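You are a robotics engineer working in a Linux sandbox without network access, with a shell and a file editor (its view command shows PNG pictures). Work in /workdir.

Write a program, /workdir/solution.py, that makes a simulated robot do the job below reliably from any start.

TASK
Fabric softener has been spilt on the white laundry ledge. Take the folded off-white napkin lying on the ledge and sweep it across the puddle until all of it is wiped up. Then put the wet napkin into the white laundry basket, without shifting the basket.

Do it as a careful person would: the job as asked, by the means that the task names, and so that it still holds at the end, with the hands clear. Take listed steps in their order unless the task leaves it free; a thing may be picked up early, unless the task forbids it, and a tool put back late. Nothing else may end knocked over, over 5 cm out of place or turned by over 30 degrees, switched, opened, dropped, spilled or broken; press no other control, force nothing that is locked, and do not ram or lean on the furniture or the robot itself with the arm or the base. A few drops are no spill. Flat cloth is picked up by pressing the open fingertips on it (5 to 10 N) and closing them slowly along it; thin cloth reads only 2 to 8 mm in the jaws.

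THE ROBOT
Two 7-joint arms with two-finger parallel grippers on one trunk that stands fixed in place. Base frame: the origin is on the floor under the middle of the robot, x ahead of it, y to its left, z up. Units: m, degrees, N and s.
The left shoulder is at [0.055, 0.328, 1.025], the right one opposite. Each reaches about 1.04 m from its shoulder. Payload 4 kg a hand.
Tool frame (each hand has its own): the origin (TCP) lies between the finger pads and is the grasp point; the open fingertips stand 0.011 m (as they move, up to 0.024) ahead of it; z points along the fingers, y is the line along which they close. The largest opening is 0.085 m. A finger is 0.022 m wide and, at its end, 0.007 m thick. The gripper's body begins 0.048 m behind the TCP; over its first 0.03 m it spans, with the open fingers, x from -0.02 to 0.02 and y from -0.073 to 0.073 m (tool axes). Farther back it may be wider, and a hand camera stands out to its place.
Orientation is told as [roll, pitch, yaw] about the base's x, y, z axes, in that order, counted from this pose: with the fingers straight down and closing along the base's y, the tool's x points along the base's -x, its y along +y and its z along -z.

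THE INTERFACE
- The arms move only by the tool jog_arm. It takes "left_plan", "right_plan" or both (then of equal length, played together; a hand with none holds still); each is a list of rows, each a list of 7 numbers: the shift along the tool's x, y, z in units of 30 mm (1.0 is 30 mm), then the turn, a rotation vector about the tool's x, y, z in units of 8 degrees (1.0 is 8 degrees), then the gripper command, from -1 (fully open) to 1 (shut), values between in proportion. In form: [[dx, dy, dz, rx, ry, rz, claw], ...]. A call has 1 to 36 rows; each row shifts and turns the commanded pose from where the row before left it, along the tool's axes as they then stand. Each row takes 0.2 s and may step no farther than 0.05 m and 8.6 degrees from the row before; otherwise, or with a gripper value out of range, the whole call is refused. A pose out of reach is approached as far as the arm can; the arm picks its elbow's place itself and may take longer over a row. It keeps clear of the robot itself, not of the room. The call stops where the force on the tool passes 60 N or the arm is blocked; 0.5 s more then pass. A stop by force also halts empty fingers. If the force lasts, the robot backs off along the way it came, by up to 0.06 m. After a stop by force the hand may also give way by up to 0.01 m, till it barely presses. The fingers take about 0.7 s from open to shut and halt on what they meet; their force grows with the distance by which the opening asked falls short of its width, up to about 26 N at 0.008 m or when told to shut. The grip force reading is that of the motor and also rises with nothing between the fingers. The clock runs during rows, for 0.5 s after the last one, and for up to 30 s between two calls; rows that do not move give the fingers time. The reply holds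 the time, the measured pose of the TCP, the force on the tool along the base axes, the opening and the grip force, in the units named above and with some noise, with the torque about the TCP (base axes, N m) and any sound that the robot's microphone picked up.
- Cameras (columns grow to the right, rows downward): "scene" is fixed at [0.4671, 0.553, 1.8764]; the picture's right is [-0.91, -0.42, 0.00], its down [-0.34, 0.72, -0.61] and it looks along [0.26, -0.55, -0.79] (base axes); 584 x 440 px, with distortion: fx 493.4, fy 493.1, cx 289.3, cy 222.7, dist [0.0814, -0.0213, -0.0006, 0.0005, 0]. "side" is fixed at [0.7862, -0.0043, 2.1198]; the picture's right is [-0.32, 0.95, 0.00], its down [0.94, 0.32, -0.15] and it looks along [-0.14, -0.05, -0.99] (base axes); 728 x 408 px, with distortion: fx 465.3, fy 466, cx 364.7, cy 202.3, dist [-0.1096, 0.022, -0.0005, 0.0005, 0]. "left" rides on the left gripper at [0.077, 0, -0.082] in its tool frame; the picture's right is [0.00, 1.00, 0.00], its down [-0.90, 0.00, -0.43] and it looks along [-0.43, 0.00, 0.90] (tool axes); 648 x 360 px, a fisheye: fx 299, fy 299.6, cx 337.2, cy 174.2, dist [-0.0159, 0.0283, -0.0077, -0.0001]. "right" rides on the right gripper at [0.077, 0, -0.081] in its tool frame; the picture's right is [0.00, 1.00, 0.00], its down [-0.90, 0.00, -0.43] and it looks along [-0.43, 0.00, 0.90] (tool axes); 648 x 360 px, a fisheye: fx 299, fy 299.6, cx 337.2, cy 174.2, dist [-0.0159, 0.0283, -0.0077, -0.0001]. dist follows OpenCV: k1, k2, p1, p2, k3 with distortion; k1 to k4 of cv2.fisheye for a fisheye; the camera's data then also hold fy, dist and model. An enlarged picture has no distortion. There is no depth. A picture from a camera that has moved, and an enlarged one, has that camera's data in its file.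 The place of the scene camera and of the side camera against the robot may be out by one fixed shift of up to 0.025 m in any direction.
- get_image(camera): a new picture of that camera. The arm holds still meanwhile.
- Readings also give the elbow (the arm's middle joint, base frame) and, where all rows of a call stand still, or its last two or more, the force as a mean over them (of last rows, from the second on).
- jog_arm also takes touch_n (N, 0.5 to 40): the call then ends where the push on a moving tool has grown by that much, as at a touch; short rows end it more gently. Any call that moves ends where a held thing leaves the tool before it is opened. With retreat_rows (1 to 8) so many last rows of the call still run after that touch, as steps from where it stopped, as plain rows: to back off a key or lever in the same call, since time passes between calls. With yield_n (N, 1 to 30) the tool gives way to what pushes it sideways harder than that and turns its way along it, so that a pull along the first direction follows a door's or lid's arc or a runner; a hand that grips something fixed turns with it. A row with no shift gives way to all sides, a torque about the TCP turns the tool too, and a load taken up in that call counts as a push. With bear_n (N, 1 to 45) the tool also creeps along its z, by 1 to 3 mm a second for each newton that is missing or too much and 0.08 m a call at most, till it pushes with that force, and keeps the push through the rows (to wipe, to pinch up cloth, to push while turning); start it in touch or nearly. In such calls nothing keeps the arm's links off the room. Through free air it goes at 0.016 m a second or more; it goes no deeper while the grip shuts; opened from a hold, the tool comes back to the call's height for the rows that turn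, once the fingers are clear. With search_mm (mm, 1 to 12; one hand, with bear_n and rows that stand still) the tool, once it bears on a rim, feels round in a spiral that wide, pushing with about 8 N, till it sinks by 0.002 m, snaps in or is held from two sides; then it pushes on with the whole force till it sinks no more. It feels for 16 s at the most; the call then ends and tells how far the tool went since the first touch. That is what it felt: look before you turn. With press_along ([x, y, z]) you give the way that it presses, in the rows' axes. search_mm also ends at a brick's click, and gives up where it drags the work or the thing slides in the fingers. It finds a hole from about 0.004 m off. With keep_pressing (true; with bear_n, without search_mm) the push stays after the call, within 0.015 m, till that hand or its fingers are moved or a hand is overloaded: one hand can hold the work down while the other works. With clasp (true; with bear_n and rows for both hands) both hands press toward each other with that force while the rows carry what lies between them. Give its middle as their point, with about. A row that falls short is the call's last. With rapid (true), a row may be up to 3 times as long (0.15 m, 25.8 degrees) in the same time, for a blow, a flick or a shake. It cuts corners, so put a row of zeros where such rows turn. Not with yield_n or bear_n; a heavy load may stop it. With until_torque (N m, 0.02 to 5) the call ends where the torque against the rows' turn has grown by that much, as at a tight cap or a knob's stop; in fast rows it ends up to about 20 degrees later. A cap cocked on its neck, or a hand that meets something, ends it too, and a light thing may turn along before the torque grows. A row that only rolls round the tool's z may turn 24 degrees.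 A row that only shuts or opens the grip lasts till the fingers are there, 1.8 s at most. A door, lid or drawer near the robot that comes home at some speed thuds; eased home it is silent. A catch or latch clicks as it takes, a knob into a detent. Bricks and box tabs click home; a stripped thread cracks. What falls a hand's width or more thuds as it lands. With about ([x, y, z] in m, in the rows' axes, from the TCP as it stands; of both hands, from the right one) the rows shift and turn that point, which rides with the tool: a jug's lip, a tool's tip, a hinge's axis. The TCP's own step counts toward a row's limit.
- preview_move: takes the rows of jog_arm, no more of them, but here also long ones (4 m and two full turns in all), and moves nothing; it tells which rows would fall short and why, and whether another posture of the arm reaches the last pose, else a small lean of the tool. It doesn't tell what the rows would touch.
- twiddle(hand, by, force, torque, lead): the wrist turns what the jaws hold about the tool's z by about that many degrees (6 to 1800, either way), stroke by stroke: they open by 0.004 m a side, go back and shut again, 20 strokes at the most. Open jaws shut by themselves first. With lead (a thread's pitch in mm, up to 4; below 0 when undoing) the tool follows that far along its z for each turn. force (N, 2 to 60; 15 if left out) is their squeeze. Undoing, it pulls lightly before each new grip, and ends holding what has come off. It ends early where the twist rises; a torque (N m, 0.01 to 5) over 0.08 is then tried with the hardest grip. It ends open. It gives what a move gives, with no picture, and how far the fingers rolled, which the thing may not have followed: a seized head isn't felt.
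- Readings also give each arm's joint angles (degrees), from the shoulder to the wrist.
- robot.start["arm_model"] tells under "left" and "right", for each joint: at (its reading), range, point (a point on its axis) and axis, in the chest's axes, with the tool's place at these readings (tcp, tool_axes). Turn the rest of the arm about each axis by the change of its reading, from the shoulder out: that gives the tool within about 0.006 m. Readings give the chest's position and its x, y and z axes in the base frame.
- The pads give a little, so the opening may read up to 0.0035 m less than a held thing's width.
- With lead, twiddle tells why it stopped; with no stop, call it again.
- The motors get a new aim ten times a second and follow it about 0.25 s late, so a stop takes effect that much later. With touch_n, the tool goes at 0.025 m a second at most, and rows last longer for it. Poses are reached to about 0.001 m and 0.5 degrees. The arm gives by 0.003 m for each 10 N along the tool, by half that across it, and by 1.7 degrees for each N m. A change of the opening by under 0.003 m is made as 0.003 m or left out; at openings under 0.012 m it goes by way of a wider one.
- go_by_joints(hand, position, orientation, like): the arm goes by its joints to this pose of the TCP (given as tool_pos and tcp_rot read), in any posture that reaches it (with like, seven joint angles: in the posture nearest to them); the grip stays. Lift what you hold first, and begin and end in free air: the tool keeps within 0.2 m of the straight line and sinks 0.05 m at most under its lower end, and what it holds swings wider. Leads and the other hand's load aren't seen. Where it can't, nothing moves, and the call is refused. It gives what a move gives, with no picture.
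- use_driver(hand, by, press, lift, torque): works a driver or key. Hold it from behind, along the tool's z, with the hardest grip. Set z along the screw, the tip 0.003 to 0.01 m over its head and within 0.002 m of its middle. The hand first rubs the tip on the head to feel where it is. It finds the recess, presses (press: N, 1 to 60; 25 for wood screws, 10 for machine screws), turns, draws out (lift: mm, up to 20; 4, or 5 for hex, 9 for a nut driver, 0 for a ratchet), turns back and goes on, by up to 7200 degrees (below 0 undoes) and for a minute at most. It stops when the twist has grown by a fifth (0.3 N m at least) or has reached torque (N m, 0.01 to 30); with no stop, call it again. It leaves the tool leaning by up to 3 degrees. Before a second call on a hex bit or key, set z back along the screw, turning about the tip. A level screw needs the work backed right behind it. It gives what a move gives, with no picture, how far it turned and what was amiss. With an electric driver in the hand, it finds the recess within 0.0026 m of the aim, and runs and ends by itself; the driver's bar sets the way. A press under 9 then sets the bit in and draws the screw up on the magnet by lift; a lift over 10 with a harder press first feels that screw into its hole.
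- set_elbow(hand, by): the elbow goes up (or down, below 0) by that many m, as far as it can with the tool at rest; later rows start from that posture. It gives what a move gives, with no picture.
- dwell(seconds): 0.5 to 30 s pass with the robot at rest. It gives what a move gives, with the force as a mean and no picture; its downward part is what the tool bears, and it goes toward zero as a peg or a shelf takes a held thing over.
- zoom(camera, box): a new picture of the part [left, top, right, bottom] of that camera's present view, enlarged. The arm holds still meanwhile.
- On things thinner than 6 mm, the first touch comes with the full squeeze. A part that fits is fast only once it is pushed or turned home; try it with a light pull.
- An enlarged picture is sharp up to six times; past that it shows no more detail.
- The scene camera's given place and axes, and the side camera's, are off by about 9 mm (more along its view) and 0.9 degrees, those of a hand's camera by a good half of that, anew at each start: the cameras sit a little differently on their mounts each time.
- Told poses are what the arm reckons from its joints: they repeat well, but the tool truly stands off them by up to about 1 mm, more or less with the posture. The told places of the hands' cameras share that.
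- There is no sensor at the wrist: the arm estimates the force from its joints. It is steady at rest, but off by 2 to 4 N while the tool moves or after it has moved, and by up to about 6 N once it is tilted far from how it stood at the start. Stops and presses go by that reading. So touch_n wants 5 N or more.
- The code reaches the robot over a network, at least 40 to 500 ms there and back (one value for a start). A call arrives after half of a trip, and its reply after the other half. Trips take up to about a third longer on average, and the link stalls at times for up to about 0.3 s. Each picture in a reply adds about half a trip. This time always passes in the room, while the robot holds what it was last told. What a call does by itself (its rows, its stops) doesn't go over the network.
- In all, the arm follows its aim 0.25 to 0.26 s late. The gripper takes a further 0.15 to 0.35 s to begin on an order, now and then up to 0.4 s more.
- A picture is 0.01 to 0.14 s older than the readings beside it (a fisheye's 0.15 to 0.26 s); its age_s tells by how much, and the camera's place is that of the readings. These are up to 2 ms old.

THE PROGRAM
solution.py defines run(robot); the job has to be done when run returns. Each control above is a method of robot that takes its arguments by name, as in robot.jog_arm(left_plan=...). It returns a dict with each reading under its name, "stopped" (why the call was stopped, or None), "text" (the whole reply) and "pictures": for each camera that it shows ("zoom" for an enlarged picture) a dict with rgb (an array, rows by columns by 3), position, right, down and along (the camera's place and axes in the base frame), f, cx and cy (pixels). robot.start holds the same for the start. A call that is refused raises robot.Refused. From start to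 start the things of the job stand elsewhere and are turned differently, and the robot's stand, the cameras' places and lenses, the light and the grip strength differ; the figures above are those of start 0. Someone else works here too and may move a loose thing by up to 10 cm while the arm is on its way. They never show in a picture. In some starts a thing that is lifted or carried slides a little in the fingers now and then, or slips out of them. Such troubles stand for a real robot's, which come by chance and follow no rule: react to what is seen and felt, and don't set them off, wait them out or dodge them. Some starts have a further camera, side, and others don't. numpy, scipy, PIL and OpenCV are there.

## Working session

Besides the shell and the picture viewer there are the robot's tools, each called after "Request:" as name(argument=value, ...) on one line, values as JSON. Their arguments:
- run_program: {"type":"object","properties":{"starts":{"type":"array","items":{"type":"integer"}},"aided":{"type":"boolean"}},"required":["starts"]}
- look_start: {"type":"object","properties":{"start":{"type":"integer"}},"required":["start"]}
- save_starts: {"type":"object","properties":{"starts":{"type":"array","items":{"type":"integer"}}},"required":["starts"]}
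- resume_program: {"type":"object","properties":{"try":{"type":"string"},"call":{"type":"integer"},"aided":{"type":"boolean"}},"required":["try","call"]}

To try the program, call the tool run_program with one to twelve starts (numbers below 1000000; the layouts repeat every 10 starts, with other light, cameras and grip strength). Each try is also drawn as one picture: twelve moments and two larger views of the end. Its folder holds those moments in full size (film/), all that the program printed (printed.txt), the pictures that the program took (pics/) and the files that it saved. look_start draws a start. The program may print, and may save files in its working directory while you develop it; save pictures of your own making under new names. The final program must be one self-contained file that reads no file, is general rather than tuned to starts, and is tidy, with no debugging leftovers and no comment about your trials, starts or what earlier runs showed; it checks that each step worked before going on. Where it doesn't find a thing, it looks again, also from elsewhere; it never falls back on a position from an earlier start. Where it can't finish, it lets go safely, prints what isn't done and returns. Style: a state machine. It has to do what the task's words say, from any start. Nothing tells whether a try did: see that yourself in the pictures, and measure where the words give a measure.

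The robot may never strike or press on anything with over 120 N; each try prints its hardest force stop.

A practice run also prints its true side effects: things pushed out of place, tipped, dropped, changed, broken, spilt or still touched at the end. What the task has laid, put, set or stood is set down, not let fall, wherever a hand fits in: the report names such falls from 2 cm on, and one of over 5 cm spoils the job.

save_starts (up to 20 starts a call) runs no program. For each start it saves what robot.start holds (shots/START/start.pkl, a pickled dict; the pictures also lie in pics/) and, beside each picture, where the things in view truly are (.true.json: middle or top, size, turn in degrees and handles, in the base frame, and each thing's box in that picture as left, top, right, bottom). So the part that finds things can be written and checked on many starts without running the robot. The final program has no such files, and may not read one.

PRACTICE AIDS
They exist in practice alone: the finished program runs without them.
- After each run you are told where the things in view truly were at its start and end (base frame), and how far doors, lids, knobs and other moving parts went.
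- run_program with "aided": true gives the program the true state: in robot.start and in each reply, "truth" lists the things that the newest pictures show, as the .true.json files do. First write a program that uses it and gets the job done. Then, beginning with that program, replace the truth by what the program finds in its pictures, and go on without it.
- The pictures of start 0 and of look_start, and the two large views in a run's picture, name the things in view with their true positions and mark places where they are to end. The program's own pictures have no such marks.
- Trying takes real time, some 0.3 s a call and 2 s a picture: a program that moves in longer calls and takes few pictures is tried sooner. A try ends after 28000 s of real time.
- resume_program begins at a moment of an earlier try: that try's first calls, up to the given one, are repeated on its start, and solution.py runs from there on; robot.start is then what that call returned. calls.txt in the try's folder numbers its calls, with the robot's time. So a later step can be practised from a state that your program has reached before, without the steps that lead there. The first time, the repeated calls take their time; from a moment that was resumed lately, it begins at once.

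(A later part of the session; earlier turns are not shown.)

```bash
cd /workdir && ls dev dev/parts runs && cat dev/build.sh && cat dev/parts/a_head.py dev/parts/b_see.py
```

```text
dev:
build.sh
d9.py
e1.py
e10.py
e2.py
e3.py
e4.py
e5.py
e6.py
e7.py
e8.py
geo.py
hand.py
kin.py
last.sh
lib0.py
m_left_0.png
m_left_10.png
m_right_0.png
m_right_10.png
m_scene_0.png
m_scene_10.png
m_side_0.png
m_side_10.png
mont.py
o.png
parts
plan.py
show.py
t1.py
t2.py
t3.py
v1.py
v2.py
v3.py
v4.py
v5.py
v6.py
v7.py

dev/parts:
a_head.py
b_see.py
c_plan.py
d_arm.py
e_job.py
f_dbg.py

runs:
002_start10
003_start10
004_start10
005_start10
006_start10
007_start10
008_start10
009_start20
009_start21
009_start22
009_start23
009_start24
009_start25
009_start26
009_start27
009_start28
009_start29
010_start20
010_start21
010_start25
011_start25
cd /workdir/dev/parts
if [ "$1" = final ]; then cat a_head.py b_see.py c_plan.py d_arm.py e_job.py | grep -v '#DBG' > /workdir/solution.py
else cat a_head.py b_see.py c_plan.py d_arm.py e_job.py f_dbg.py > /workdir/solution.py; fi
python3 -m py_compile /workdir/solution.py && rm -rf /workdir/__pycache__
"""Wipe the spilt softener off the ledge with the folded napkin, then lay the napkin in the basket.

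The napkin is a stiff flat pad, so it is slid to the ledge's front edge and taken by its faces.
The right hand takes it, sweeps it across the puddle and wipes with it until the ledge looks dry.
The left hand then takes it and sets it down on the basket's floor.
Units are metres, degrees and newtons; places are in the base frame.
"""
from collections import namedtuple
from itertools import product

import cv2
import numpy as np
from scipy import ndimage, optimize, signal
from scipy.spatial.transform import Rotation

# Sizes of the furniture and the things; their places are measured at run time.
LEDGE_HEIGHT = 0.90
NAPKIN_SIDE = 0.164
NAPKIN_THICKNESS = 0.014
BASKET_FLOOR_HEIGHT = 0.938
BASKET_RIM_HEIGHT = 1.17
BASKET_FLOOR = np.array([0.120, 0.206])    # half-axes of the basket's rounded outlines
BASKET_MOUTH = np.array([0.173, 0.267])
BASKET_LIP = np.array([0.1906, 0.2833])
BASKET_SLOTS = np.array([0.166, 0.2587])   # where the slots end, under the solid top band
BASKET_SLOTS_HEIGHT = 1.138
BASKET_ROUNDNESS = 2.41

# The robot.
LEFT_SHOULDER = np.array([0.055, 0.328, 1.025])
ARM_REACH = 0.735                          # from the shoulder to the wrist
WRIST_TO_TOOL = 0.3095
FULL_OPENING = 0.085
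FINGERS_DOWN = np.diag([-1.0, 1.0, -1.0])
UP = np.array([0.0, 0.0, 1.0])

# How the work is done.
PRESS_FORCE = 8.0
TOUCH_FORCE = 6.0
PRESS_TILT = 30.0
TAKE_OPENING = 0.03
RELEASE_OPENING = 0.05
NAPKIN_YAW = -20.0                         # offers the right hand a corner and the left hand a side
RIGHT_TAKE_PLACE = (0.055, -0.15)          # of the napkin's middle: (inward, leftward) on the ledge
LEFT_TAKE_PLACE = (0.038, -0.21)
CARRY_HEIGHT = BASKET_RIM_HEIGHT + 0.125
ENTRY_PITCH = 25.0

Napkin = namedtuple("Napkin", "centre yaw")
Basket = namedtuple("Basket", "centre yaw")


# ---------------------------------------------------------------- geometry

def rotation(axes, angles):
    return Rotation.from_euler(axes, angles, degrees=True).as_matrix()


def direction(heading):
    return np.array([np.cos(np.radians(heading)), np.sin(np.radians(heading)), 0.0])


def leaning(tilt, heading=0.0):
    """Tool axes: fingers down, tilted toward the heading, side by side, with the camera on top."""
    return rotation("yz", [-tilt, heading]) @ np.diag([1.0, -1.0, -1.0])


def level(heading, pitch=0.0):
    """Tool axes: fingers along the heading, pitched down, one over the other, camera on the right."""
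    return rotation("yz", [pitch, heading]) @ np.array([[0.0, 0, 1], [-1, 0, 0], [0, -1, 0]])


def quarter(angle):
    """The turn within 45 degrees that leaves a square as this angle does."""
    return (angle + 45.0) % 90.0 - 45.0


def box_points(*sides):
    return np.array(list(product(*sides)), float)


def lifted(point, z):
    return np.array([point[0], point[1], z])


# ---------------------------------------------------------------- seeing

def blur(image, sigma):
    return cv2.GaussianBlur(image, (0, 0), sigma)


def ramp(value, zero, one):
    """0 at `zero`, 1 at `one`, and never beyond -1 or 1."""
    return np.clip((value - zero) / (one - zero), -1.0, 1.0)


class View:
    """A picture from a hand's fisheye camera, with the pixels that the hand itself hides."""

    def __init__(self, picture, tool_position, tool_axes, opening, load=None):
        self.picture = picture
        self.tool_axes = tool_axes
        self.position = np.array(picture["position"], float)
        self.axes = np.array([picture[key] for key in ("right", "down", "along")], float)
        self.log = np.log(picture["rgb"].astype(np.float32) + 8.0)
        height, width = self.log.shape[:2]
        rows, columns = np.mgrid[:height, :width]
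        hidden = np.hypot(columns - picture["cx"], rows - picture["cy"]) > 1.03 * picture["f"]
        hidden[:2] = hidden[-2:] = hidden[:, :2] = hidden[:, -2:] = True
        hidden = hidden.astype(np.uint8)
        pad = opening / 2
        finger = [box_points((-0.016, 0.016), (pad - 0.007, pad + 0.02), (-0.03, 0.015)),
                  box_points((-0.022, 0.022), (pad - 0.012, pad + 0.036), (-0.07, -0.026))]
        parts = finger + [part * [1, -1, 1] for part in finger] + ([] if load is None else [load])
        for part in parts:
            outline = self.pixels(part @ tool_axes.T + tool_position)
            cv2.fillConvexPoly(hidden, cv2.convexHull(outline.astype(np.int32)), 1)
        self.free = 1.0 - hidden.astype(np.float32)

    def pixels(self, points, mount=None):
        """Where points fall in the picture; `mount` is the camera's shift and turn on the tool."""
        position, axes = self.position, self.axes
        if mount is not None:
            position = position + self.tool_axes @ mount[:3]
            axes = axes @ Rotation.from_rotvec(self.tool_axes @ mount[3:]).as_matrix().T
        x, y, z = np.moveaxis((points - position) @ axes.T, -1, 0)
        radius = np.hypot(x, y) + 1e-9
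        angle = np.arctan2(radius, z)
        scale = angle * np.polyval([*self.picture["dist"][::-1], 1.0], angle ** 2) / radius
        return np.stack([self.picture["cx"] + self.picture["f"] * x * scale,
                         self.picture["cy"] + self.picture["fy"] * y * scale], -1)


def sample(image, pixels):
    return ndimage.map_coordinates(image, [pixels[..., 1], pixels[..., 0]], order=1)


class Plan:
    """A view redrawn from above on a level plane; its rows follow x and its columns y."""

    CELL = 0.0015

    def __init__(self, view, z, centre, half_size):
        self.xs, self.ys = (np.arange(c - h, c + h, self.CELL) for c, h in zip(centre, half_size))
        self.x, self.y = np.meshgrid(self.xs, self.ys, indexing="ij")
        pixels = view.pixels(np.stack([self.x, self.y, np.full_like(self.x, z)], -1))
        pixels = pixels.astype(np.float32)
        pixels_per_cell = self.CELL * view.picture["f"] / (view.position[2] - z)
        log = cv2.remap(blur(view.log, 0.35 * pixels_per_cell), pixels, None, cv2.INTER_LINEAR,
                        borderMode=cv2.BORDER_REPLICATE)
        self.seen = cv2.remap(view.free, pixels, None, cv2.INTER_LINEAR) > 0.99
        self.light = log.mean(2)
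        self.yellow = blur((log[..., 0] + log[..., 1]) / 2 - log[..., 2], 1.0)
        self.grain = self._grain()
        self.bright = self.seen & (blur(self.light, 2) > self.typical(self.light, self.seen, 75) - 1.0)

    def _grain(self):
        """The logarithm of fine speckle; edges and lines do not count."""
        speckle = blur(self.light, 0.8) - blur(self.light, 2.0)
        gx, gy = np.gradient(speckle)
        xx, xy, yy = blur(gx * gx, 2.5), blur(gx * gy, 2.5), blur(gy * gy, 2.5)
        return 0.5 * np.log(np.maximum((xx + yy) / 2 - np.hypot((xx - yy) / 2, xy), 1e-8))

    @staticmethod
    def typical(values, where, percentile=50):
        return np.percentile(values[where], percentile) if where.any() else 0.0

    def at(self, image, points):
        cells = (points[..., :2] - [self.xs[0], self.ys[0]]) / self.CELL
        return sample(image, cells[..., ::-1])

    def beyond_square(self, napkin):
        """How far each cell lies outside the napkin's outline (below 0 inside it)."""
        offset = np.stack([self.x, self.y], -1) - napkin.centre[:2]
        return np.abs(offset @ rotation("z", napkin.yaw)[:2, :2]).max(-1) - NAPKIN_SIDE / 2


def cloth_map(plan):
    """From 1 where a cell looks like the speckled off-white napkin to -1 where it does not."""
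    smooth = plan.typical(plan.grain, plan.bright, 25)
    plain = plan.bright & (plan.grain < smooth + 0.2)
    threshold = max(smooth + 0.4, np.log(0.0018))
    tint = blur(plan.yellow, 1.5) - plan.typical(plan.yellow, plain, 30)
    cloth = np.minimum.reduce([ramp(plan.grain, threshold, threshold + 0.2),
                               ramp(plan.grain, np.log(0.03), np.log(0.02)),
                               ramp(tint, -0.005, 0.01), ramp(tint, 0.16, 0.12),
                               np.where(plan.bright, 1.0, -1.0)])
    return np.where(plan.seen, cloth, 0.0)


def find_napkin(plan):
    """The napkin's middle and turn, or None: a speckled square, then fitted to its four edges."""
    cloth = cloth_map(plan)
    coarse = blur(cloth, 1.0)[::3, ::3]
    reach = np.arange(-32, 33) * 3 * plan.CELL
    grid = np.stack(np.meshgrid(reach, reach, indexing="ij"), -1)
    best = (-np.inf,)
    for yaw in range(-45, 45, 5):
        beyond = np.abs(grid @ rotation("z", yaw)[:2, :2]).max(-1) - NAPKIN_SIDE / 2
        inside, around = beyond < 0, (beyond > 0.004) & (beyond < 0.02)
        score = signal.fftconvolve(coarse, inside / inside.sum() - 0.5 * around / around.sum(), "same")
        i, j = np.unravel_index(score.argmax(), score.shape)
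        best = max(best, (score[i, j], plan.xs[3 * i], plan.ys[3 * j], yaw))

    light = blur(plan.light, 1.0)
    seen = plan.seen.astype(np.float32)
    along = np.linspace(-0.42, 0.42, 30) * NAPKIN_SIDE

    def edge_strength(x, y, yaw, side):
        normals = np.array([direction(yaw + 90 * k)[:2] for k in range(4)])[:, None]
        outline = [x, y] + normals * side / 2 + np.roll(normals, 1, 0) * along[:, None]
        inner, outer = outline - 0.0025 * normals, outline + 0.0025 * normals
        tint = plan.at(plan.yellow, inner) - plan.at(plan.yellow, outer)
        shade = plan.at(light, inner) - plan.at(light, outer)
        visible = plan.at(seen, inner) * plan.at(seen, outer)
        return np.tanh(np.hypot(tint / 0.03, shade / 0.3)) * visible + 0.25 * (1 - visible)

    side = NAPKIN_SIDE + 0.004    # with its contact shadow
    fit = np.array([*best[1:], side])
    for shift, turn in ((0.006, 3.0), (0.003, 1.5), (0.003, 1.5), (0.001, 0.5), (0.001, 0.5)):
        steps = box_points(*[(-1, 0, 1)] * 4) * [shift, shift, turn, shift]
        fit = max(fit + steps, key=lambda o: edge_strength(*o).mean() - 400 * (o[3] - side) ** 2)

    napkin = Napkin(np.array([fit[0], fit[1], 0.0]), quarter(fit[2]))
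    inside = (plan.beyond_square(napkin) < -0.008) & plan.seen
    share_seen = inside.sum() * plan.CELL ** 2 / (NAPKIN_SIDE - 0.016) ** 2
    find_napkin.dbg = (best[0], share_seen, cloth[inside].mean() if inside.any() else 0, edge_strength(*fit).mean(1), fit[3]) #DBG
    if share_seen < 0.4 or cloth[inside].mean() < 0.3 or edge_strength(*fit).mean() < 0.35:
        return None
    return napkin


class Ledge:
    """The ledge's own frame, from the corner where its front edge meets the washer."""

    def __init__(self, corner, yaw):
        self.corner, self.yaw = np.array(corner[:2]), yaw
        self.axes = rotation("z", yaw)[:2, :2]

    def point(self, inward, leftward, z=0.0):
        return lifted(self.corner + self.axes @ [inward, leftward], z)

    def measure(self, points):
        """(inward, leftward) of base-frame points."""
        return (points[..., :2] - self.corner) @ self.axes


def find_ledge(plan, napkin):
    """The front edge, where the dark floor ends, and the left end, where the cream washer begins."""
    clear = plan.seen if napkin is None else plan.seen & (plan.beyond_square(napkin) > 0.008)
    light = blur(plan.light, 1.0)
    dark = (light < plan.typical(light, plan.seen, 75) - 0.5).astype(np.float32)
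    floor_before = np.roll(ndimage.uniform_filter1d(dark, 11, axis=0), 8, 0) > 0.7
    top_behind = np.roll(ndimage.uniform_filter1d(dark, 41, axis=0), -23, 0) < 0.05
    step = np.where(clear & floor_before & top_behind, np.gradient(light, axis=0), 0.0)
    found = step.max(0) > 0.08
    xs, ys = plan.xs[step.argmax(0)][found], plan.ys[found]
    if len(xs) < 60:
        return None
    lines = [(slope, x) for slope in np.linspace(-0.1, 0.1, 21) for x in (xs - slope * ys)[::5]]
    on_line = max((np.abs(xs - slope * ys - x) < 0.002 for slope, x in lines), key=np.sum)
    if on_line.sum() < 60:
        return None
    slope, x0 = np.polyfit(ys[on_line], xs[on_line], 1)
    edge = Ledge([x0, 0.0], -np.degrees(np.arctan(slope)))

    leftward = np.arange(ys[on_line].max() + 0.03, plan.ys[-1] - 0.02, plan.CELL)
    if len(leftward) == 0:
        return None
    across = np.stack(np.meshgrid(np.arange(0.01, 0.22, 0.005), leftward), -1) @ edge.axes.T + edge.corner
    left, right = across + 0.009 * edge.axes[:, 1], across - 0.009 * edge.axes[:, 1]
    cream = ndimage.uniform_filter1d(blur(plan.yellow / 0.03 + plan.light / 0.4, 1.0), 7, axis=1)
    usable = ndimage.minimum_filter1d(clear, 7, axis=1).astype(np.float32)
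    visible = plan.at(usable, left) * plan.at(usable, right)
    rise = np.tanh((plan.at(cream, left) - plan.at(cream, right)) / 2)
    score = (rise * visible).sum(1) / (visible.sum(1) + 8)
    find_ledge.dbg = (on_line.sum(), score.max(), np.sort(score[abs(leftward-leftward[score.argmax()])>0.02])[-1]) #DBG
    if score.max() < 0.2:
        return None
    return Ledge(edge.point(0.0, leftward[score.argmax()]), edge.yaw)


def bare_ledge(plan, ledge, napkin):
    """The cells that show the free front strip of the ledge."""
    inward, leftward = np.moveaxis(ledge.measure(np.stack([plan.x, plan.y], -1)), -1, 0)
    bare = plan.bright & (inward > 0.012) & (inward < 0.225) & (leftward < -0.03) & (leftward > -0.62)
    return bare if napkin is None else bare & (plan.beyond_square(napkin) > 0.006)


def mean_over(values, where, sigma):
    weight = where.astype(np.float32)
    return blur(values * weight, sigma) / (blur(weight, sigma) + 1e-6)


def find_liquid(plan, bare):
    """The cells of bluish, sharply outlined patches on the bare ledge."""
    dry = bare & (plan.yellow > plan.typical(plan.yellow, bare) - 0.03)
    blue = mean_over(plan.yellow, dry, 20) - mean_over(plan.yellow, bare, 1.2)
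    patches, count = ndimage.label(bare & (blue > 0.03))
    liquid = np.zeros_like(bare)
    for label in range(1, count + 1):
        patch = patches == label
        if patch.sum() < 12:
            continue
        inner = patch & ~ndimage.binary_erosion(patch, iterations=4)
        outer = ~patch & ndimage.binary_dilation(patch, iterations=4)
        if bare[outer].mean() > 0.4 and np.median(blue[inner]) - np.median(blue[outer & bare]) > 0.022:
            liquid |= patch
    return liquid


def find_film(plan, bare):
    """The cells along the sharp outline of a faintly darker wet film on the bare ledge."""
    detail = mean_over(plan.light, bare, 2.0) - mean_over(plan.light, bare, 5.0)
    core = ndimage.binary_erosion(bare, iterations=6)
    noise = 1.5 * plan.typical(np.abs(detail), core)
    lines, count = ndimage.label(core & (detail < -max(2.5 * noise, 0.003)))
    long = [label + 1 for label, cut in enumerate(ndimage.find_objects(lines))
            if max(lines[cut].shape) * plan.CELL > 0.03]
    find_film.dbg = (noise, detail * core) #DBG
    return np.isin(lines, long)


def basket_outline(half_axes, z, count=120):
    """A level ring of the basket in its own frame."""
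    angle = np.linspace(0, 2 * np.pi, count, endpoint=False)
    unit = np.stack([np.cos(angle), np.sin(angle)], -1)
    unit /= np.linalg.norm(unit, ord=BASKET_ROUNDNESS, axis=1, keepdims=True)
    return np.column_stack([unit * half_axes, np.full(count, z)])


def in_room(points, basket):
    return points @ rotation("z", basket.yaw).T + basket.centre


def search_basket(view, near, mount):
    """The rough place at which the basket's solid top band stands out from its slots and the wall."""
    light = blur(view.log.mean(2), 2.5)
    rings = np.stack([basket_outline(BASKET_MOUTH, 1.16, 48),
                      basket_outline(BASKET_LIP + 0.015, BASKET_RIM_HEIGHT, 48),
                      basket_outline(BASKET_SLOTS - 0.004, BASKET_SLOTS_HEIGHT - 0.018, 48)])
    shifts = box_points(np.arange(-0.14, 0.141, 0.01), np.arange(-0.14, 0.141, 0.01), [0.0]) + lifted(near, 0.0)
    best = (-np.inf, None)
    for yaw in range(-20, 21, 5):
        pixels = view.pixels(rings @ rotation("z", yaw).T + shifts[:, None, None], mount)
        values, visible = sample(light, pixels), sample(view.free, pixels)
        contrast = np.tanh((values[:, :1] - values[:, 1:]) / 0.4) * visible[:, :1] * visible[:, 1:]
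        score = contrast.mean((1, 2))
        if score.max() > best[0]:
            best = (score.max(), Basket(shifts[score.argmax()], yaw))
    return best[1]


def basket_marks(view, basket, mount, window):
    """Where the lip, the slots' upper ends and the floor's outline are seen near their expected places.

    Returns the points in the basket's frame, their pixels, the pixels' normals and the number sought.
    """
    light = blur(view.log.mean(2), 0.8)
    steps = np.arange(-window, window + 0.1, 0.5)
    marks, sought = [], 0
    for half_axes, z, kind in ((BASKET_LIP, BASKET_RIM_HEIGHT, "darkens"),
                               (BASKET_SLOTS, BASKET_SLOTS_HEIGHT, "brightens"),
                               (BASKET_FLOOR, BASKET_FLOOR_HEIGHT, "dark line")):
        ring = basket_outline(half_axes, z)
        pixels = view.pixels(in_room(ring, basket), mount)
        normals = (np.roll(pixels, -1, 0) - np.roll(pixels, 1, 0))[:, ::-1] * [1, -1]
        outward = view.pixels(in_room(ring * [1.02, 1.02, 1], basket), mount) - pixels
        normals *= (np.sign((normals * outward).sum(1)) / np.linalg.norm(normals, axis=1))[:, None]
        wide = np.arange(-window - 4, window + 4.1, 0.5)
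        probes = pixels[:, None] + normals[:, None] * wide[:, None]
        profile = ndimage.gaussian_filter1d(sample(light, probes), 1.0, axis=0, mode="wrap")
        if kind == "dark line":
            response = 16 * ndimage.gaussian_filter1d(profile, 3, axis=1, order=2)
        else:
            response = np.gradient(profile, axis=1) * (1 if kind == "brightens" else -0.5)
        response = response[:, 8:-8]
        side = ring[:, 0] / half_axes[0]
        visible = (sample(view.free, probes).min(1) > 0.99) & (
            np.abs(side) > 0.3 if kind == "darkens" else side > -0.2)
        peak = response.argmax(1)
        good = visible & (response.max(1) > 0.009) & (peak > 0) & (peak < len(steps) - 1)
        marks.append((ring[good], (pixels + normals * steps[peak, None])[good], normals[good]))
        sought += visible.sum()
    return (*(np.vstack(part) for part in zip(*marks)), sought)


def fit_basket(views, basket, mount, mount_slack):
    """Fit the basket's place, and the camera's seat on the tool within its slack, to the views.

    Returns the basket, or None where the outlines do not match, and the camera's seat.
    """
    slack = mount_slack * np.array([1, 1, 1, 1.8, 1.8, 1.8])

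    def unpack(values):
        return Basket(lifted(values, 0.0), np.degrees(values[2])), mount + values[3:] * slack

    def misses(values, marks):
        place, seat = unpack(values)
        return np.concatenate([((view.pixels(in_room(points, place), seat) - pixels) * normals).sum(1)
                               for view, (points, pixels, normals, _) in zip(views, marks)] + [values[3:]])

    values = np.array([*basket.centre[:2], np.radians(basket.yaw), *np.zeros(6)])
    for window in (12, 12, 8, 5, 3):
        marks = [basket_marks(view, *unpack(values), window) for view in views]
        values = optimize.least_squares(misses, values, args=(marks,), loss="soft_l1", f_scale=0.7,
                                        x_scale="jac", max_nfev=15).x
    matched = (np.abs(misses(values, marks)[:-6]) < 1.0).sum()
    fit_basket.dbg = (matched, sum(mark[3] for mark in marks)) #DBG
    if matched < 40 or matched < 0.5 * sum(mark[3] for mark in marks):
        return None, mount
    return unpack(values)
```

```bash
cd /workdir && cat dev/parts/c_plan.py dev/parts/d_arm.py dev/parts/f_dbg.py
```

```text
# ---------------------------------------------------------------- planning the way into the basket

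def hand_points(opening):
    """Points on the hand's and the wrist's outline, in the tool frame."""
    def spread(low, high):
        return np.linspace(low, high, int((high - low) / 0.014) + 2)

    pad, knuckle = opening / 2 + 0.014, 0.064 + 0.1 * opening
    boxes = [((-0.011, 0.011), (-pad, pad), (-0.02, 0.024)),
             ((-0.02, 0.02), (-knuckle, knuckle), (-0.085, -0.045)),
             ((0.055, 0.105), (-0.018, 0.018), (-0.115, -0.068)),
             ((0.03, 0.082), (-0.046, 0.046), (-0.165, -0.135)),
             ((-0.072, -0.03), (-0.02, 0.02), (-0.115, -0.07))]
    points = [box_points(spread(*x), y, spread(*z)) for x, y, z in boxes]
    for z in np.arange(-0.08, -0.33, -0.014):
        radius = np.interp(-z, [0.13, 0.15, 0.21, 0.23], [0.043, 0.047, 0.047, 0.056])
        points.append([radius * direction(angle) + z * UP for angle in range(0, 360, 30)])
    return np.vstack(points)


def basket_clearance(points, basket):
    """The least distance from the points to the basket's wall and rim; below 0 where they cut it."""
    local = (points - basket.centre) @ rotation("z", basket.yaw)
    height = np.clip((local[:, 2:] - BASKET_FLOOR_HEIGHT) / (BASKET_RIM_HEIGHT - BASKET_FLOOR_HEIGHT), 0, 1)
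    half_axes = BASKET_FLOOR + height * (BASKET_MOUTH - BASKET_FLOOR)
    unit = np.abs(local[:, :2]) / half_axes + 1e-9
    radius = np.linalg.norm(unit, ord=BASKET_ROUNDNESS, axis=1)
    steepness = np.linalg.norm((unit / radius[:, None]) ** (BASKET_ROUNDNESS - 1) / half_axes, axis=1)
    inside = (1 - radius) / steepness
    above = local[:, 2] - BASKET_RIM_HEIGHT - 0.04 * (unit[:, 1] > 0.92)    # handles at the ends
    return np.where(above > 0, np.hypot(above, np.maximum(inside, 0)), np.maximum(inside, above)).min()


def plan_set_down(basket, load):
    """The left hand's way from over the basket to where the held napkin's edge meets its floor.

    Chooses the heading, pitch and place that leave the most room to the basket and to the end of the
    arm's reach. Returns a function from the way's fraction (0 to 1) to the pose, and that room.
    """
    outline = np.vstack([hand_points(RELEASE_OPENING), load])

    def way_of(choice):
        heading, pitch, x, y = choice
        depth = (load @ level(heading, pitch).T)[:, 2].min()
        end = lifted(basket.centre + [x, y, 0], BASKET_FLOOR_HEIGHT - depth)
        start = lifted(end - 0.05 * direction(heading), CARRY_HEIGHT)
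        return lambda part: (start + part * (end - start), level(heading, ENTRY_PITCH + part * (pitch - ENTRY_PITCH)))

    def room(choice):
        least = np.inf
        for position, axes in map(way_of(choice), (0.0, 0.4, 0.6, 0.8, 1.0)):
            slack = ARM_REACH - np.linalg.norm(position - WRIST_TO_TOOL * axes[:, 2] - LEFT_SHOULDER)
            least = min(least, 4 * slack, basket_clearance(outline @ axes.T + position, basket))
        return least

    def cost(choice):
        return -min(room(choice), 0.035) + 2e-4 * (abs(choice[0] + 10) + choice[1]) + 0.03 * abs(choice[3])

    guesses = sorted(box_points((-30, -10), (46, 52, 58), (-0.03, 0.0), (0.0, 0.04)), key=cost)
    corners = np.vstack([np.zeros(4), np.diag([8.0, 3.0, 0.015, 0.03])])
    fits = [optimize.minimize(cost, guess, method="Nelder-Mead",
                              options={"initial_simplex": guess + corners, "maxfev": 200}) for guess in guesses[:2]]
    best = min(fits, key=lambda fit: fit.fun).x
    plan_set_down.dbg = best #DBG
    return way_of(best), room(best)


# ---------------------------------------------------------------- moving

class Setback(Exception):
    """A step did not work out."""


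class Arm:
    """One arm, moved through poses (position, tool axes) in the base frame."""

    def __init__(self, robot, side):
        self.robot, self.side = robot, side
        self.opening = FULL_OPENING
        self.way_out = []       # poses that lead from where the hand is working back to free air
        self._note(robot.start)

    def _note(self, reply):
        self.position = np.array(reply[f"{self.side}_tool_pos"], float)
        self.axes = rotation("xyz", reply[f"{self.side}_tcp_rot"]) @ FINGERS_DOWN
        self.width = reply[f"{self.side}_grip_width"]
        self.stopped = reply.get("stopped")
        debug_reply(self, reply) #DBG

    @property
    def holds_napkin(self):
        return self.opening == 0 and 0.4 * NAPKIN_THICKNESS < self.width < 1.5 * NAPKIN_THICKNESS

    def _play(self, steps, **options):
        rows = [[*map(float, step), 1 - 2 * self.opening / FULL_OPENING] for step in steps]
        for first in range(0, len(rows), 36):
            self._note(self.robot.jog_arm(**{f"{self.side}_plan": rows[first:first + 36]}, **options))
            if self.stopped:
                break

    def _follow(self, poses, step, turn, **options):
        position, axes, steps = self.position, self.axes, []
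        for goal, goal_axes in poses:
            twist = Rotation.from_matrix(axes.T @ goal_axes).as_rotvec(degrees=True)
            count = int(max(np.linalg.norm(goal - position) / step, np.linalg.norm(twist) / turn)) + 1
            for _ in range(count):
                steps.append([*(axes.T @ (goal - position) / count / 0.03), *(twist / count / 8)])
                axes = axes @ Rotation.from_rotvec(twist / count, degrees=True).as_matrix()
            position = goal
        self._play(steps, **options)

    def _expect(self, position, axes):
        turn = np.degrees(Rotation.from_matrix(self.axes.T @ axes).magnitude())
        if np.linalg.norm(self.position - position) > 0.012 or turn > 5:
            raise Setback(f"the {self.side} hand did not get where it was sent ({self.stopped or 'out of reach'})")

    def move(self, *poses, step=0.035, turn=7.0):
        self._follow(poses, step, turn)
        self._expect(*poses[-1])

    def lift_off(self, height):
        """Straight up from the napkin; parting from it may halt the first try."""
        pose = (self.position + height * UP, self.axes)
        self._follow([pose], 0.02, 7.0)
        if self.stopped:
            self.move(pose)

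    def feel(self, position, step=0.004):
        """Creep toward a position; True where something was touched on the way."""
        self._follow([(position, self.axes)], step, 7.0, touch_n=TOUCH_FORCE)
        return bool(self.stopped)

    def drag(self, *poses):
        """Move level through the poses while the fingertips keep pressing down."""
        poses = [(lifted(position, self.position[2]), axes) for position, axes in poses]
        self._follow(poses, 0.012, 2.0, bear_n=PRESS_FORCE, press_along=(self.axes.T @ -UP).tolist())
        self._expect(lifted(poses[-1][0], self.position[2]), poses[-1][1])

    def set_jaws(self, opening):
        self.opening = opening
        self._play(np.zeros((2, 6)))

    def take_posture(self, position, axes, joints):
        """Go to a pose in the posture nearest to these joint angles."""
        angles = Rotation.from_matrix(axes @ FINGERS_DOWN).as_euler("xyz", degrees=True)
        self._note(self.robot.go_by_joints(hand=self.side, position=position.tolist(),
                                           orientation=angles.tolist(), like=joints))
        self._expect(position, axes)

    def leave(self, **pace):
        """Follow the way out to free air."""
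        while self.way_out:
            self.move(self.way_out[0], **pace)
            self.way_out.pop(0)

    def look(self, load=None):
        reply = self.robot.get_image(camera=self.side)
        debug_picture(self, reply, load) #DBG
        return View(reply["pictures"][self.side], self.position, self.axes, self.width, load)


import pickle, time
np.set_printoptions(legacy='1.25', suppress=True, precision=3)
_log = open('log.txt', 'w')
_dbg = {'n': 0, 'state': '', 'k': None}
def _fmt(a):
    if isinstance(a, (Napkin,Basket)): return f"({a.centre[0]:.3f},{a.centre[1]:.3f},{a.yaw:.1f})"
    if isinstance(a, tuple): return '(' + ' '.join(_fmt(x) for x in a) + ')'
    if isinstance(a, (float, np.floating)): return f'{a:.3f}'
    return str(a)
def debug(*a): print('   ', *[_fmt(x) for x in a], file=_log, flush=True)
def _truth(r):
    for t in r.get('truth', []) or []:
        if 'napkin' in t['name']:
            k = (t['centre'], t['yaw'], t['tilt'])
            if k != _dbg['k']: debug('   TRUE', t['centre'], quarter(t['yaw']), t['tilt'])
            _dbg['k'] = k
def debug_state(job, state): _dbg['state'] = state.__name__; print('==', state.__name__, file=_log, flush=True)
def debug_reply(arm, r):
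    h = arm.side
    extra = [l[:150] for l in r.get('text', '').split('\n') if l and not l.startswith(('left_', 'right_', 'chest', 'time_s', 'stopped', 'right joints', 'left joints'))]
    print(' ', h[0], r['time_s'], np.round(r[h + '_tool_pos'], 3), np.round(r[h + '_tcp_rot']).astype(int), 'F', np.round(r[h + '_force']).astype(int), 'w', r[h + '_grip_width'],
          'q', np.round(r[h + '_joint angles']).astype(int), ('STOP ' + r['stopped'][20:75]) if r.get('stopped') else '', *extra, file=_log, flush=True)
    _truth(r)
def debug_picture(arm, r, load):
    _dbg['n'] += 1
    _truth(r)
    p = dict(r['pictures'][arm.side], pose=(arm.position, arm.axes), width=arm.width, load=load, state=_dbg['state'], truth=r.get('truth'), side=arm.side)
    pickle.dump(p, open(f"v{_dbg['n']:02d}.pkl", 'wb')); debug('pic', _dbg['n'])
def debug_wet(job, plan, bare, liquid):
    film = find_film(plan, bare)
    debug('liquid', liquid.sum(), 'film', film.sum(), 'noise', find_film.dbg[0]*100)
    im = np.dstack([np.clip(128 + find_film.dbg[1] * 12000, 0, 255)] * 3); im[film] = (255, 0, 0); im[liquid] = (0, 0, 255)
    cv2.imwrite(f"wet{_dbg['n']:02d}.png", im[::-1, ::-1, ::-1].astype(np.uint8))
```

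```bash
cd /workdir && cat dev/parts/e_job.py
```

```text
# ---------------------------------------------------------------- the job

class Job:
    """The state machine: each state is a method that returns the next state, or None at the end."""

    VISITS = {"survey": 30, "slide": 14, "fetch": 5, "recover": 8}     # any other state: 8

    def __init__(self, robot):
        self.robot = robot
        self.left, self.right = Arm(robot, "left"), Arm(robot, "right")
        self.ledge = None
        self.napkin = None
        self.wet = None         # (inward, leftward) of the cells of the ledge last seen wet
        self.basket = None
        self.mount = np.zeros(6)
        self.load = None        # the corners of the napkin in the left hand, in its tool frame
        self.way_in = None
        self.takes = self.wipes = 0
        self.swept = self.dry = self.in_basket = False

    def run(self):
        visits, state = {}, self.prepare
        while state is not None:
            name = state.__name__
            visits[name] = visits.get(name, 0) + 1
            if visits[name] > self.VISITS.get(name, 8):
                print(f"Giving up: the step '{name}' keeps coming back.")
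                state = self.give_up
            debug_state(self, state) #DBG
            try:
                state = state()
            except (Setback, self.robot.Refused) as trouble:
                print(f"Setback in the step '{name}': {trouble}")
                state = self.recover

    # ---- states: on the ledge

    def prepare(self):
        """Bring both arms, elbows up, into postures that can reach straight ahead."""
        self.right.take_posture(np.array([0.45, -0.33, 1.18]), leaning(20), [-20, 10, -15, 95, 0, 60, 0])
        self.left.take_posture(np.array([0.45, 0.33, 1.28]), leaning(40), [0, 5, 0, 95, 0, 60, 0])
        return self.survey

    def survey(self):
        """Find the napkin, the ledge and what is still wet, from one viewpoint after another."""
        for shift in ((0, 0, 0), (0.04, 0.07, -0.03), (-0.04, -0.08, 0.03), (0.03, -0.2, -0.03)):
            above = np.array([0.60, -0.33, 1.16]) if self.ledge is None else self.ledge.point(-0.05, -0.24, 1.15)
            self.right.move((above + shift, leaning(31)))
            view = self.right.look()
            self.napkin = self.napkin_in(view)
            plan = Plan(view, LEDGE_HEIGHT, view.position[:2] + [0.07, 0], (0.22, 0.42))
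            self.ledge = find_ledge(plan, self.napkin) or self.ledge
            if self.napkin is not None and self.ledge is not None:
                self.judge_wetness(plan)
                return self.next_on_ledge()
        if self.load is not None:
            return self.verify
        print("The napkin or the ledge is not to be seen.")
        return self.give_up

    def slide(self):
        """Slide the napkin under the fingertips to where a hand can take it."""
        place = self.place_wanted()
        turn = quarter(self.ledge.yaw + NAPKIN_YAW - self.napkin.yaw)
        pose_at = self.press_on_napkin(turn)
        path = [pose_at(place, 1.0)]
        # The napkin follows a turn of the fingertips only while it slides.
        if abs(turn) > 300 * np.linalg.norm(self.ledge.measure(self.napkin.centre) - place) + 4:
            path.insert(0, pose_at((0.115, place[1]), 0.5))
        self.right.drag(*path)
        self.right.lift_off(0.06)
        return self.survey

    def take(self):
        """Take the napkin by its overhanging corner with the right hand and try the grip with a lift."""
        self.takes += 1
        hand, heading = self.right, self.napkin.yaw + 45
        between = (self.ledge.point(-0.12, RIGHT_TAKE_PLACE[1] - 0.12, 1.06), leaning(45, 10))
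        hand.move(between)
        self.grip_overhang(hand, heading, 0.009, [between])
        held = (hand.position, level(heading))
        hand.way_out.insert(0, held)
        hand.move((held[0] + 0.04 * UP, held[1]), step=0.015)
        if not hand.holds_napkin:
            raise Setback("the napkin did not come up with the right hand")
        return self.sweep

    def sweep(self):
        """Sweep the held napkin flat across the puddle and back, and leave it lying at the edge."""
        hand = self.right
        position, axes = hand.way_out[0]
        inward, leftward = self.ledge.measure(position)
        beyond = self.ledge.point(inward, self.wet[:, 1].min() - 0.07, position[2] - 0.002)
        start = (lifted(position, beyond[2]), axes)
        hand.move(start, (beyond, level(self.ledge.yaw + 10)), start, step=0.012)
        if not hand.holds_napkin:
            raise Setback("the napkin left the right hand")
        self.swept = True
        hand.set_jaws(TAKE_OPENING)
        hand.way_out.pop(0)
        hand.leave()
        return self.survey

    def wipe(self):
        """Press the napkin down and rub it to and fro over all that is wet."""
        self.wipes += 1
        (near, right_end), (far, left_end) = self.wet.min(0), self.wet.max(0)
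        lane = np.clip((near + far) / 2, 0.075, 0.13)
        left = (lane, min(max(left_end + 0.12, RIGHT_TAKE_PLACE[1]), -0.125))
        right = (lane, max(right_end - 0.08, -0.50))
        pose_at = self.press_on_napkin(quarter(self.ledge.yaw + NAPKIN_YAW - self.napkin.yaw))
        self.right.drag(pose_at(left, 0.0), *[pose_at(end, 1.0) for end in (right, left) * 2])
        self.right.lift_off(0.06)
        return self.survey

    # ---- states: into the basket

    def find_basket(self):
        """Find the basket with the left camera, from above and from the side, which also sets its seat."""
        hand = self.left
        guess = self.ledge.point(0.18, 0.30)
        for shift in ((0, 0, 0), (-0.03, 0.06, 0.02), (-0.03, -0.06, 0.02)):
            hand.move((lifted(guess + [-0.23, 0, 0], 1.36) + shift, leaning(54)))
            views = [hand.look()]
            basket, mount = fit_basket(views, search_basket(views[0], guess, np.zeros(6)), np.zeros(6), 0.005)
            if basket is None:
                continue
            hand.move((lifted(basket.centre + [-0.17, -0.06, 0], 1.32), level(-15, 35)))
            views.append(hand.look())
            self.basket, self.mount = fit_basket(views, basket, np.zeros(6), 0.005)
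            debug("basket", basket, self.basket, self.mount, fit_basket.dbg) #DBG
            if self.basket is not None:
                return self.fetch
        print("The basket is not to be seen.")
        return self.give_up

    def fetch(self):
        """Take the napkin by its overhanging side with the left hand, while the right one watches."""
        hand, heading = self.left, self.napkin.yaw
        self.right.move((self.ledge.point(-0.05, LEFT_TAKE_PLACE[1] - 0.29, 1.15), leaning(31)))
        between = (self.ledge.point(-0.11, LEFT_TAKE_PLACE[1] + 0.06, CARRY_HEIGHT - 0.04), level(heading, 15))
        hand.move(between)
        edge_error = self.grip_overhang(hand, heading, 0.005, [between])
        seen = self.napkin_in(self.right.look())
        debug("seen in hand", seen, self.napkin, edge_error) #DBG
        if seen is None or np.linalg.norm(seen.centre - self.napkin.centre) > 0.02:
            raise Setback("the napkin does not lie in the left hand as expected")
        corners = box_points(*[(-size / 2, size / 2) for size in (NAPKIN_SIDE, NAPKIN_SIDE, NAPKIN_THICKNESS)])
        centre = lifted(self.napkin.centre + edge_error, hand.position[2])
        self.load = (corners @ rotation("z", self.napkin.yaw).T + centre - hand.position) @ hand.axes
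        hand.way_out.insert(0, (hand.position, hand.axes))
        return self.carry

    def carry(self):
        """Lift the napkin over the ledge, carry it to the basket and make sure of the basket's place."""
        hand = self.left
        position, axes = hand.way_out[0]
        over_ledge = self.ledge.point(0.0, self.ledge.measure(position)[1])
        before_basket = (lifted(self.basket.centre + [-0.17, -0.06, 0], 1.32), level(-15, 10))
        for pose in ((position + 0.04 * UP, axes), (lifted(over_ledge, position[2] + 0.08), axes),
                     (lifted(over_ledge, CARRY_HEIGHT), axes), before_basket):
            hand.move(pose, step=0.025)
            hand.way_out.insert(0, pose)
            if not hand.holds_napkin:
                raise Setback("the napkin left the left hand")
        view = hand.look(self.load * [1.1, 2.2, 1])
        basket, _ = fit_basket([view], self.basket, self.mount, 0.0005)
        if basket is None:
            basket, _ = fit_basket([view], search_basket(view, self.basket.centre, self.mount), self.mount, 0.0005)
        debug("basket again", basket, fit_basket.dbg) #DBG
        if basket is not None and np.linalg.norm(basket.centre - self.basket.centre) > 0.012:
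            self.basket = basket
        return self.set_down

    def set_down(self):
        """Lower the napkin until its far edge stands on the basket's floor, and let it lie back there."""
        hand = self.left
        way, room = plan_set_down(self.basket, self.load)
        debug("room", room, plan_set_down.dbg) #DBG
        if room < 0:
            print("The hand does not fit into the basket from here.")
            return self.give_up
        hand.move(way(0.0), step=0.025, turn=5.0)
        hand.way_out.insert(0, way(0.0))
        hand.move(way(0.88), step=0.015)
        if not hand.holds_napkin:
            raise Setback("the napkin left the left hand")
        hand.move(way(0.92), step=0.005)
        touched = hand.feel(way(1.06)[0], 0.003)
        debug("touched", touched, hand.position - way(1.0)[0]) #DBG
        hand.way_out = [way(0.7), way(0.0)]
        hand.set_jaws(RELEASE_OPENING)
        hand.leave(step=0.015)
        return self.verify

    def verify(self):
        """Look into the basket for the napkin."""
        hand = self.left
        hand.opening = FULL_OPENING
        for shift, tilt in (((-0.11, 0, 0), 36), ((-0.09, 0.07, 0), 32), ((-0.09, -0.07, 0), 32)):
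            hand.move((lifted(self.basket.centre + shift, 1.25), leaning(tilt)))
            plan = Plan(hand.look(), BASKET_FLOOR_HEIGHT + 0.012, self.basket.centre[:2], (0.16, 0.24))
            napkin = find_napkin(plan)
            debug("in basket", napkin, find_napkin.dbg) #DBG
            self.in_basket = napkin is not None and basket_clearance(
                lifted(napkin.centre, BASKET_FLOOR_HEIGHT)[None], self.basket) > 0.03
            if self.in_basket:
                break
        hand.move((lifted(self.basket.centre + [-0.3, 0.08, 0], 1.32), leaning(40)))
        if self.in_basket:
            return self.finish
        self.load = None
        return self.survey

    # ---- states: trouble and the end

    def recover(self):
        """Put down what is held, free the hands and look afresh."""
        self.free_hands()
        return self.survey

    def give_up(self):
        try:
            self.free_hands()
        except (Setback, self.robot.Refused) as trouble:
            print(f"A hand could not be withdrawn: {trouble}")
        return self.finish

    def finish(self):
        undone = [text for done, text in ((self.dry, "the ledge was not seen dry"),
                                          (self.in_basket, "the napkin was not seen in the basket")) if not done]
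        print("Not done: " + "; ".join(undone) + "." if undone else
              "Done: the puddle is wiped up and the napkin lies in the basket.")

    # ---- steps that the states share

    def napkin_in(self, view):
        plan = Plan(view, LEDGE_HEIGHT + 0.011, view.position[:2] + [0.07, 0], (0.22, 0.42))
        napkin = find_napkin(plan)
        debug("napkin", napkin, find_napkin.dbg) #DBG
        return napkin

    def judge_wetness(self, plan):
        """Note where the ledge is wet; after a wipe that left nothing to see, it is dry."""
        if self.dry:
            return
        bare = bare_ledge(plan, self.ledge, self.napkin)
        cells = self.ledge.measure(np.stack([plan.x, plan.y], -1))
        liquid = find_liquid(plan, bare)
        if liquid.any():
            self.wet = cells[liquid] if self.wet is None else np.vstack([self.wet, cells[liquid]])
        debug_wet(self, plan, bare, liquid) #DBG
        if self.wipes:
            self.dry = not liquid.any() and not find_film(plan, bare).any()

    def place_wanted(self):
        return LEFT_TAKE_PLACE if self.wiping_over() else RIGHT_TAKE_PLACE

    def wiping_over(self):
        return self.dry or self.wipes >= 4

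    def next_on_ledge(self):
        if not self.wiping_over() and (self.swept or self.takes >= 2):
            return self.wipe
        miss = np.abs(self.ledge.measure(self.napkin.centre) - self.place_wanted())
        debug("miss", self.ledge.measure(self.napkin.centre) - self.place_wanted(), self.ledge.corner, self.ledge.yaw) #DBG
        if miss[0] > 0.009 or miss[1] > 0.025 or abs(quarter(self.napkin.yaw - self.ledge.yaw - NAPKIN_YAW)) > 8:
            return self.slide
        if self.wiping_over():
            return self.find_basket
        if self.wet is None:
            print("No puddle is to be seen.")
            return self.give_up
        return self.take

    def press_on_napkin(self, turn):
        """Set the right fingertips on the napkin, following it if it is moved meanwhile.

        Returns the hand's pose as a function of the napkin's place on the ledge and the part of `turn` made.
        """
        hand, axes = self.right, leaning(PRESS_TILT, -turn / 2)
        lowest = LEDGE_HEIGHT + NAPKIN_THICKNESS + 0.003
        unseen = 0
        for _ in range(5):
            inward, leftward = self.ledge.measure(self.napkin.centre)
            spot = self.ledge.point(inward + np.clip(0.08 - inward, -0.035, 0.02), leftward - np.clip(leftward + 0.09, 0, 0.03))
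            hand.move((lifted(spot - [0.02, 0, 0], 1.02), axes))
            expected, self.napkin = self.napkin, self.napkin_in(hand.look())
            if self.napkin is None:
                raise Setback("the napkin is not where it was")
            if np.linalg.norm(self.napkin.centre - expected.centre) > 0.015:
                continue
            hand.way_out = [(hand.position, axes)]
            hand.move((lifted(spot, lowest + 0.024), axes), step=0.025)
            touched = hand.feel(lifted(spot, lowest))
            seen = self.napkin_in(hand.look())
            unseen += seen is None
            if touched and (unseen > 1 if seen is None else np.linalg.norm(seen.centre - self.napkin.centre) < 0.02):
                break
            hand.lift_off(0.05)
        else:
            raise Setback("the fingertips did not get onto the napkin")
        hand.way_out = []
        offset = lifted(hand.position - self.napkin.centre, 0.0)

        def pose_at(place, part):
            return self.ledge.point(*place) + rotation("z", part * turn) @ offset, rotation("z", part * turn) @ axes
        return pose_at

    def grip_overhang(self, hand, heading, gap, way_out):
        """Close a level hand on the napkin where it overhangs, with the lower finger `gap` from the ledge.

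        Returns how far the ledge's edge was felt to lie from where it was seen.
        """
        axes, along = level(heading), direction(heading)
        across = np.radians(heading - self.ledge.yaw)
        tip = 0.023 * np.cos(across) + 0.011 * abs(np.sin(across))
        centre = lifted(self.napkin.centre, LEDGE_HEIGHT + NAPKIN_THICKNESS / 2)
        contact = centre - along * (self.ledge.measure(centre)[0] + tip) / np.cos(across)
        stand_off = contact - 0.09 * along
        hand.opening = TAKE_OPENING
        hand.way_out = way_out
        hand.move((stand_off + 0.07 * UP, axes), (stand_off, axes))
        hand.way_out = [(stand_off, axes), (stand_off + 0.07 * UP, axes)] + way_out
        hand.move((contact - 0.018 * along, axes), step=0.015)
        if not hand.feel(contact + 0.018 * along, 0.003):
            raise Setback("the ledge's edge was not felt")
        edge_error = (self.ledge.measure(hand.position)[0] + tip) * direction(self.ledge.yaw)
        debug("edge error", edge_error) #DBG
        hand.move((lifted(hand.position - gap * along, centre[2]), axes), step=0.005)
        hand.set_jaws(0.0)
        if not hand.holds_napkin:
            raise Setback(f"the {hand.side} hand closed on nothing")
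        return edge_error

    def free_hands(self):
        for hand in (self.left, self.right):
            while hand.holds_napkin and len(hand.way_out) > 3:
                hand.move(hand.way_out[0], step=0.02)
                hand.way_out.pop(0)
            if hand.opening == 0:
                hand.set_jaws(TAKE_OPENING)
            hand.leave()


def run(robot):
    Job(robot).run()
```

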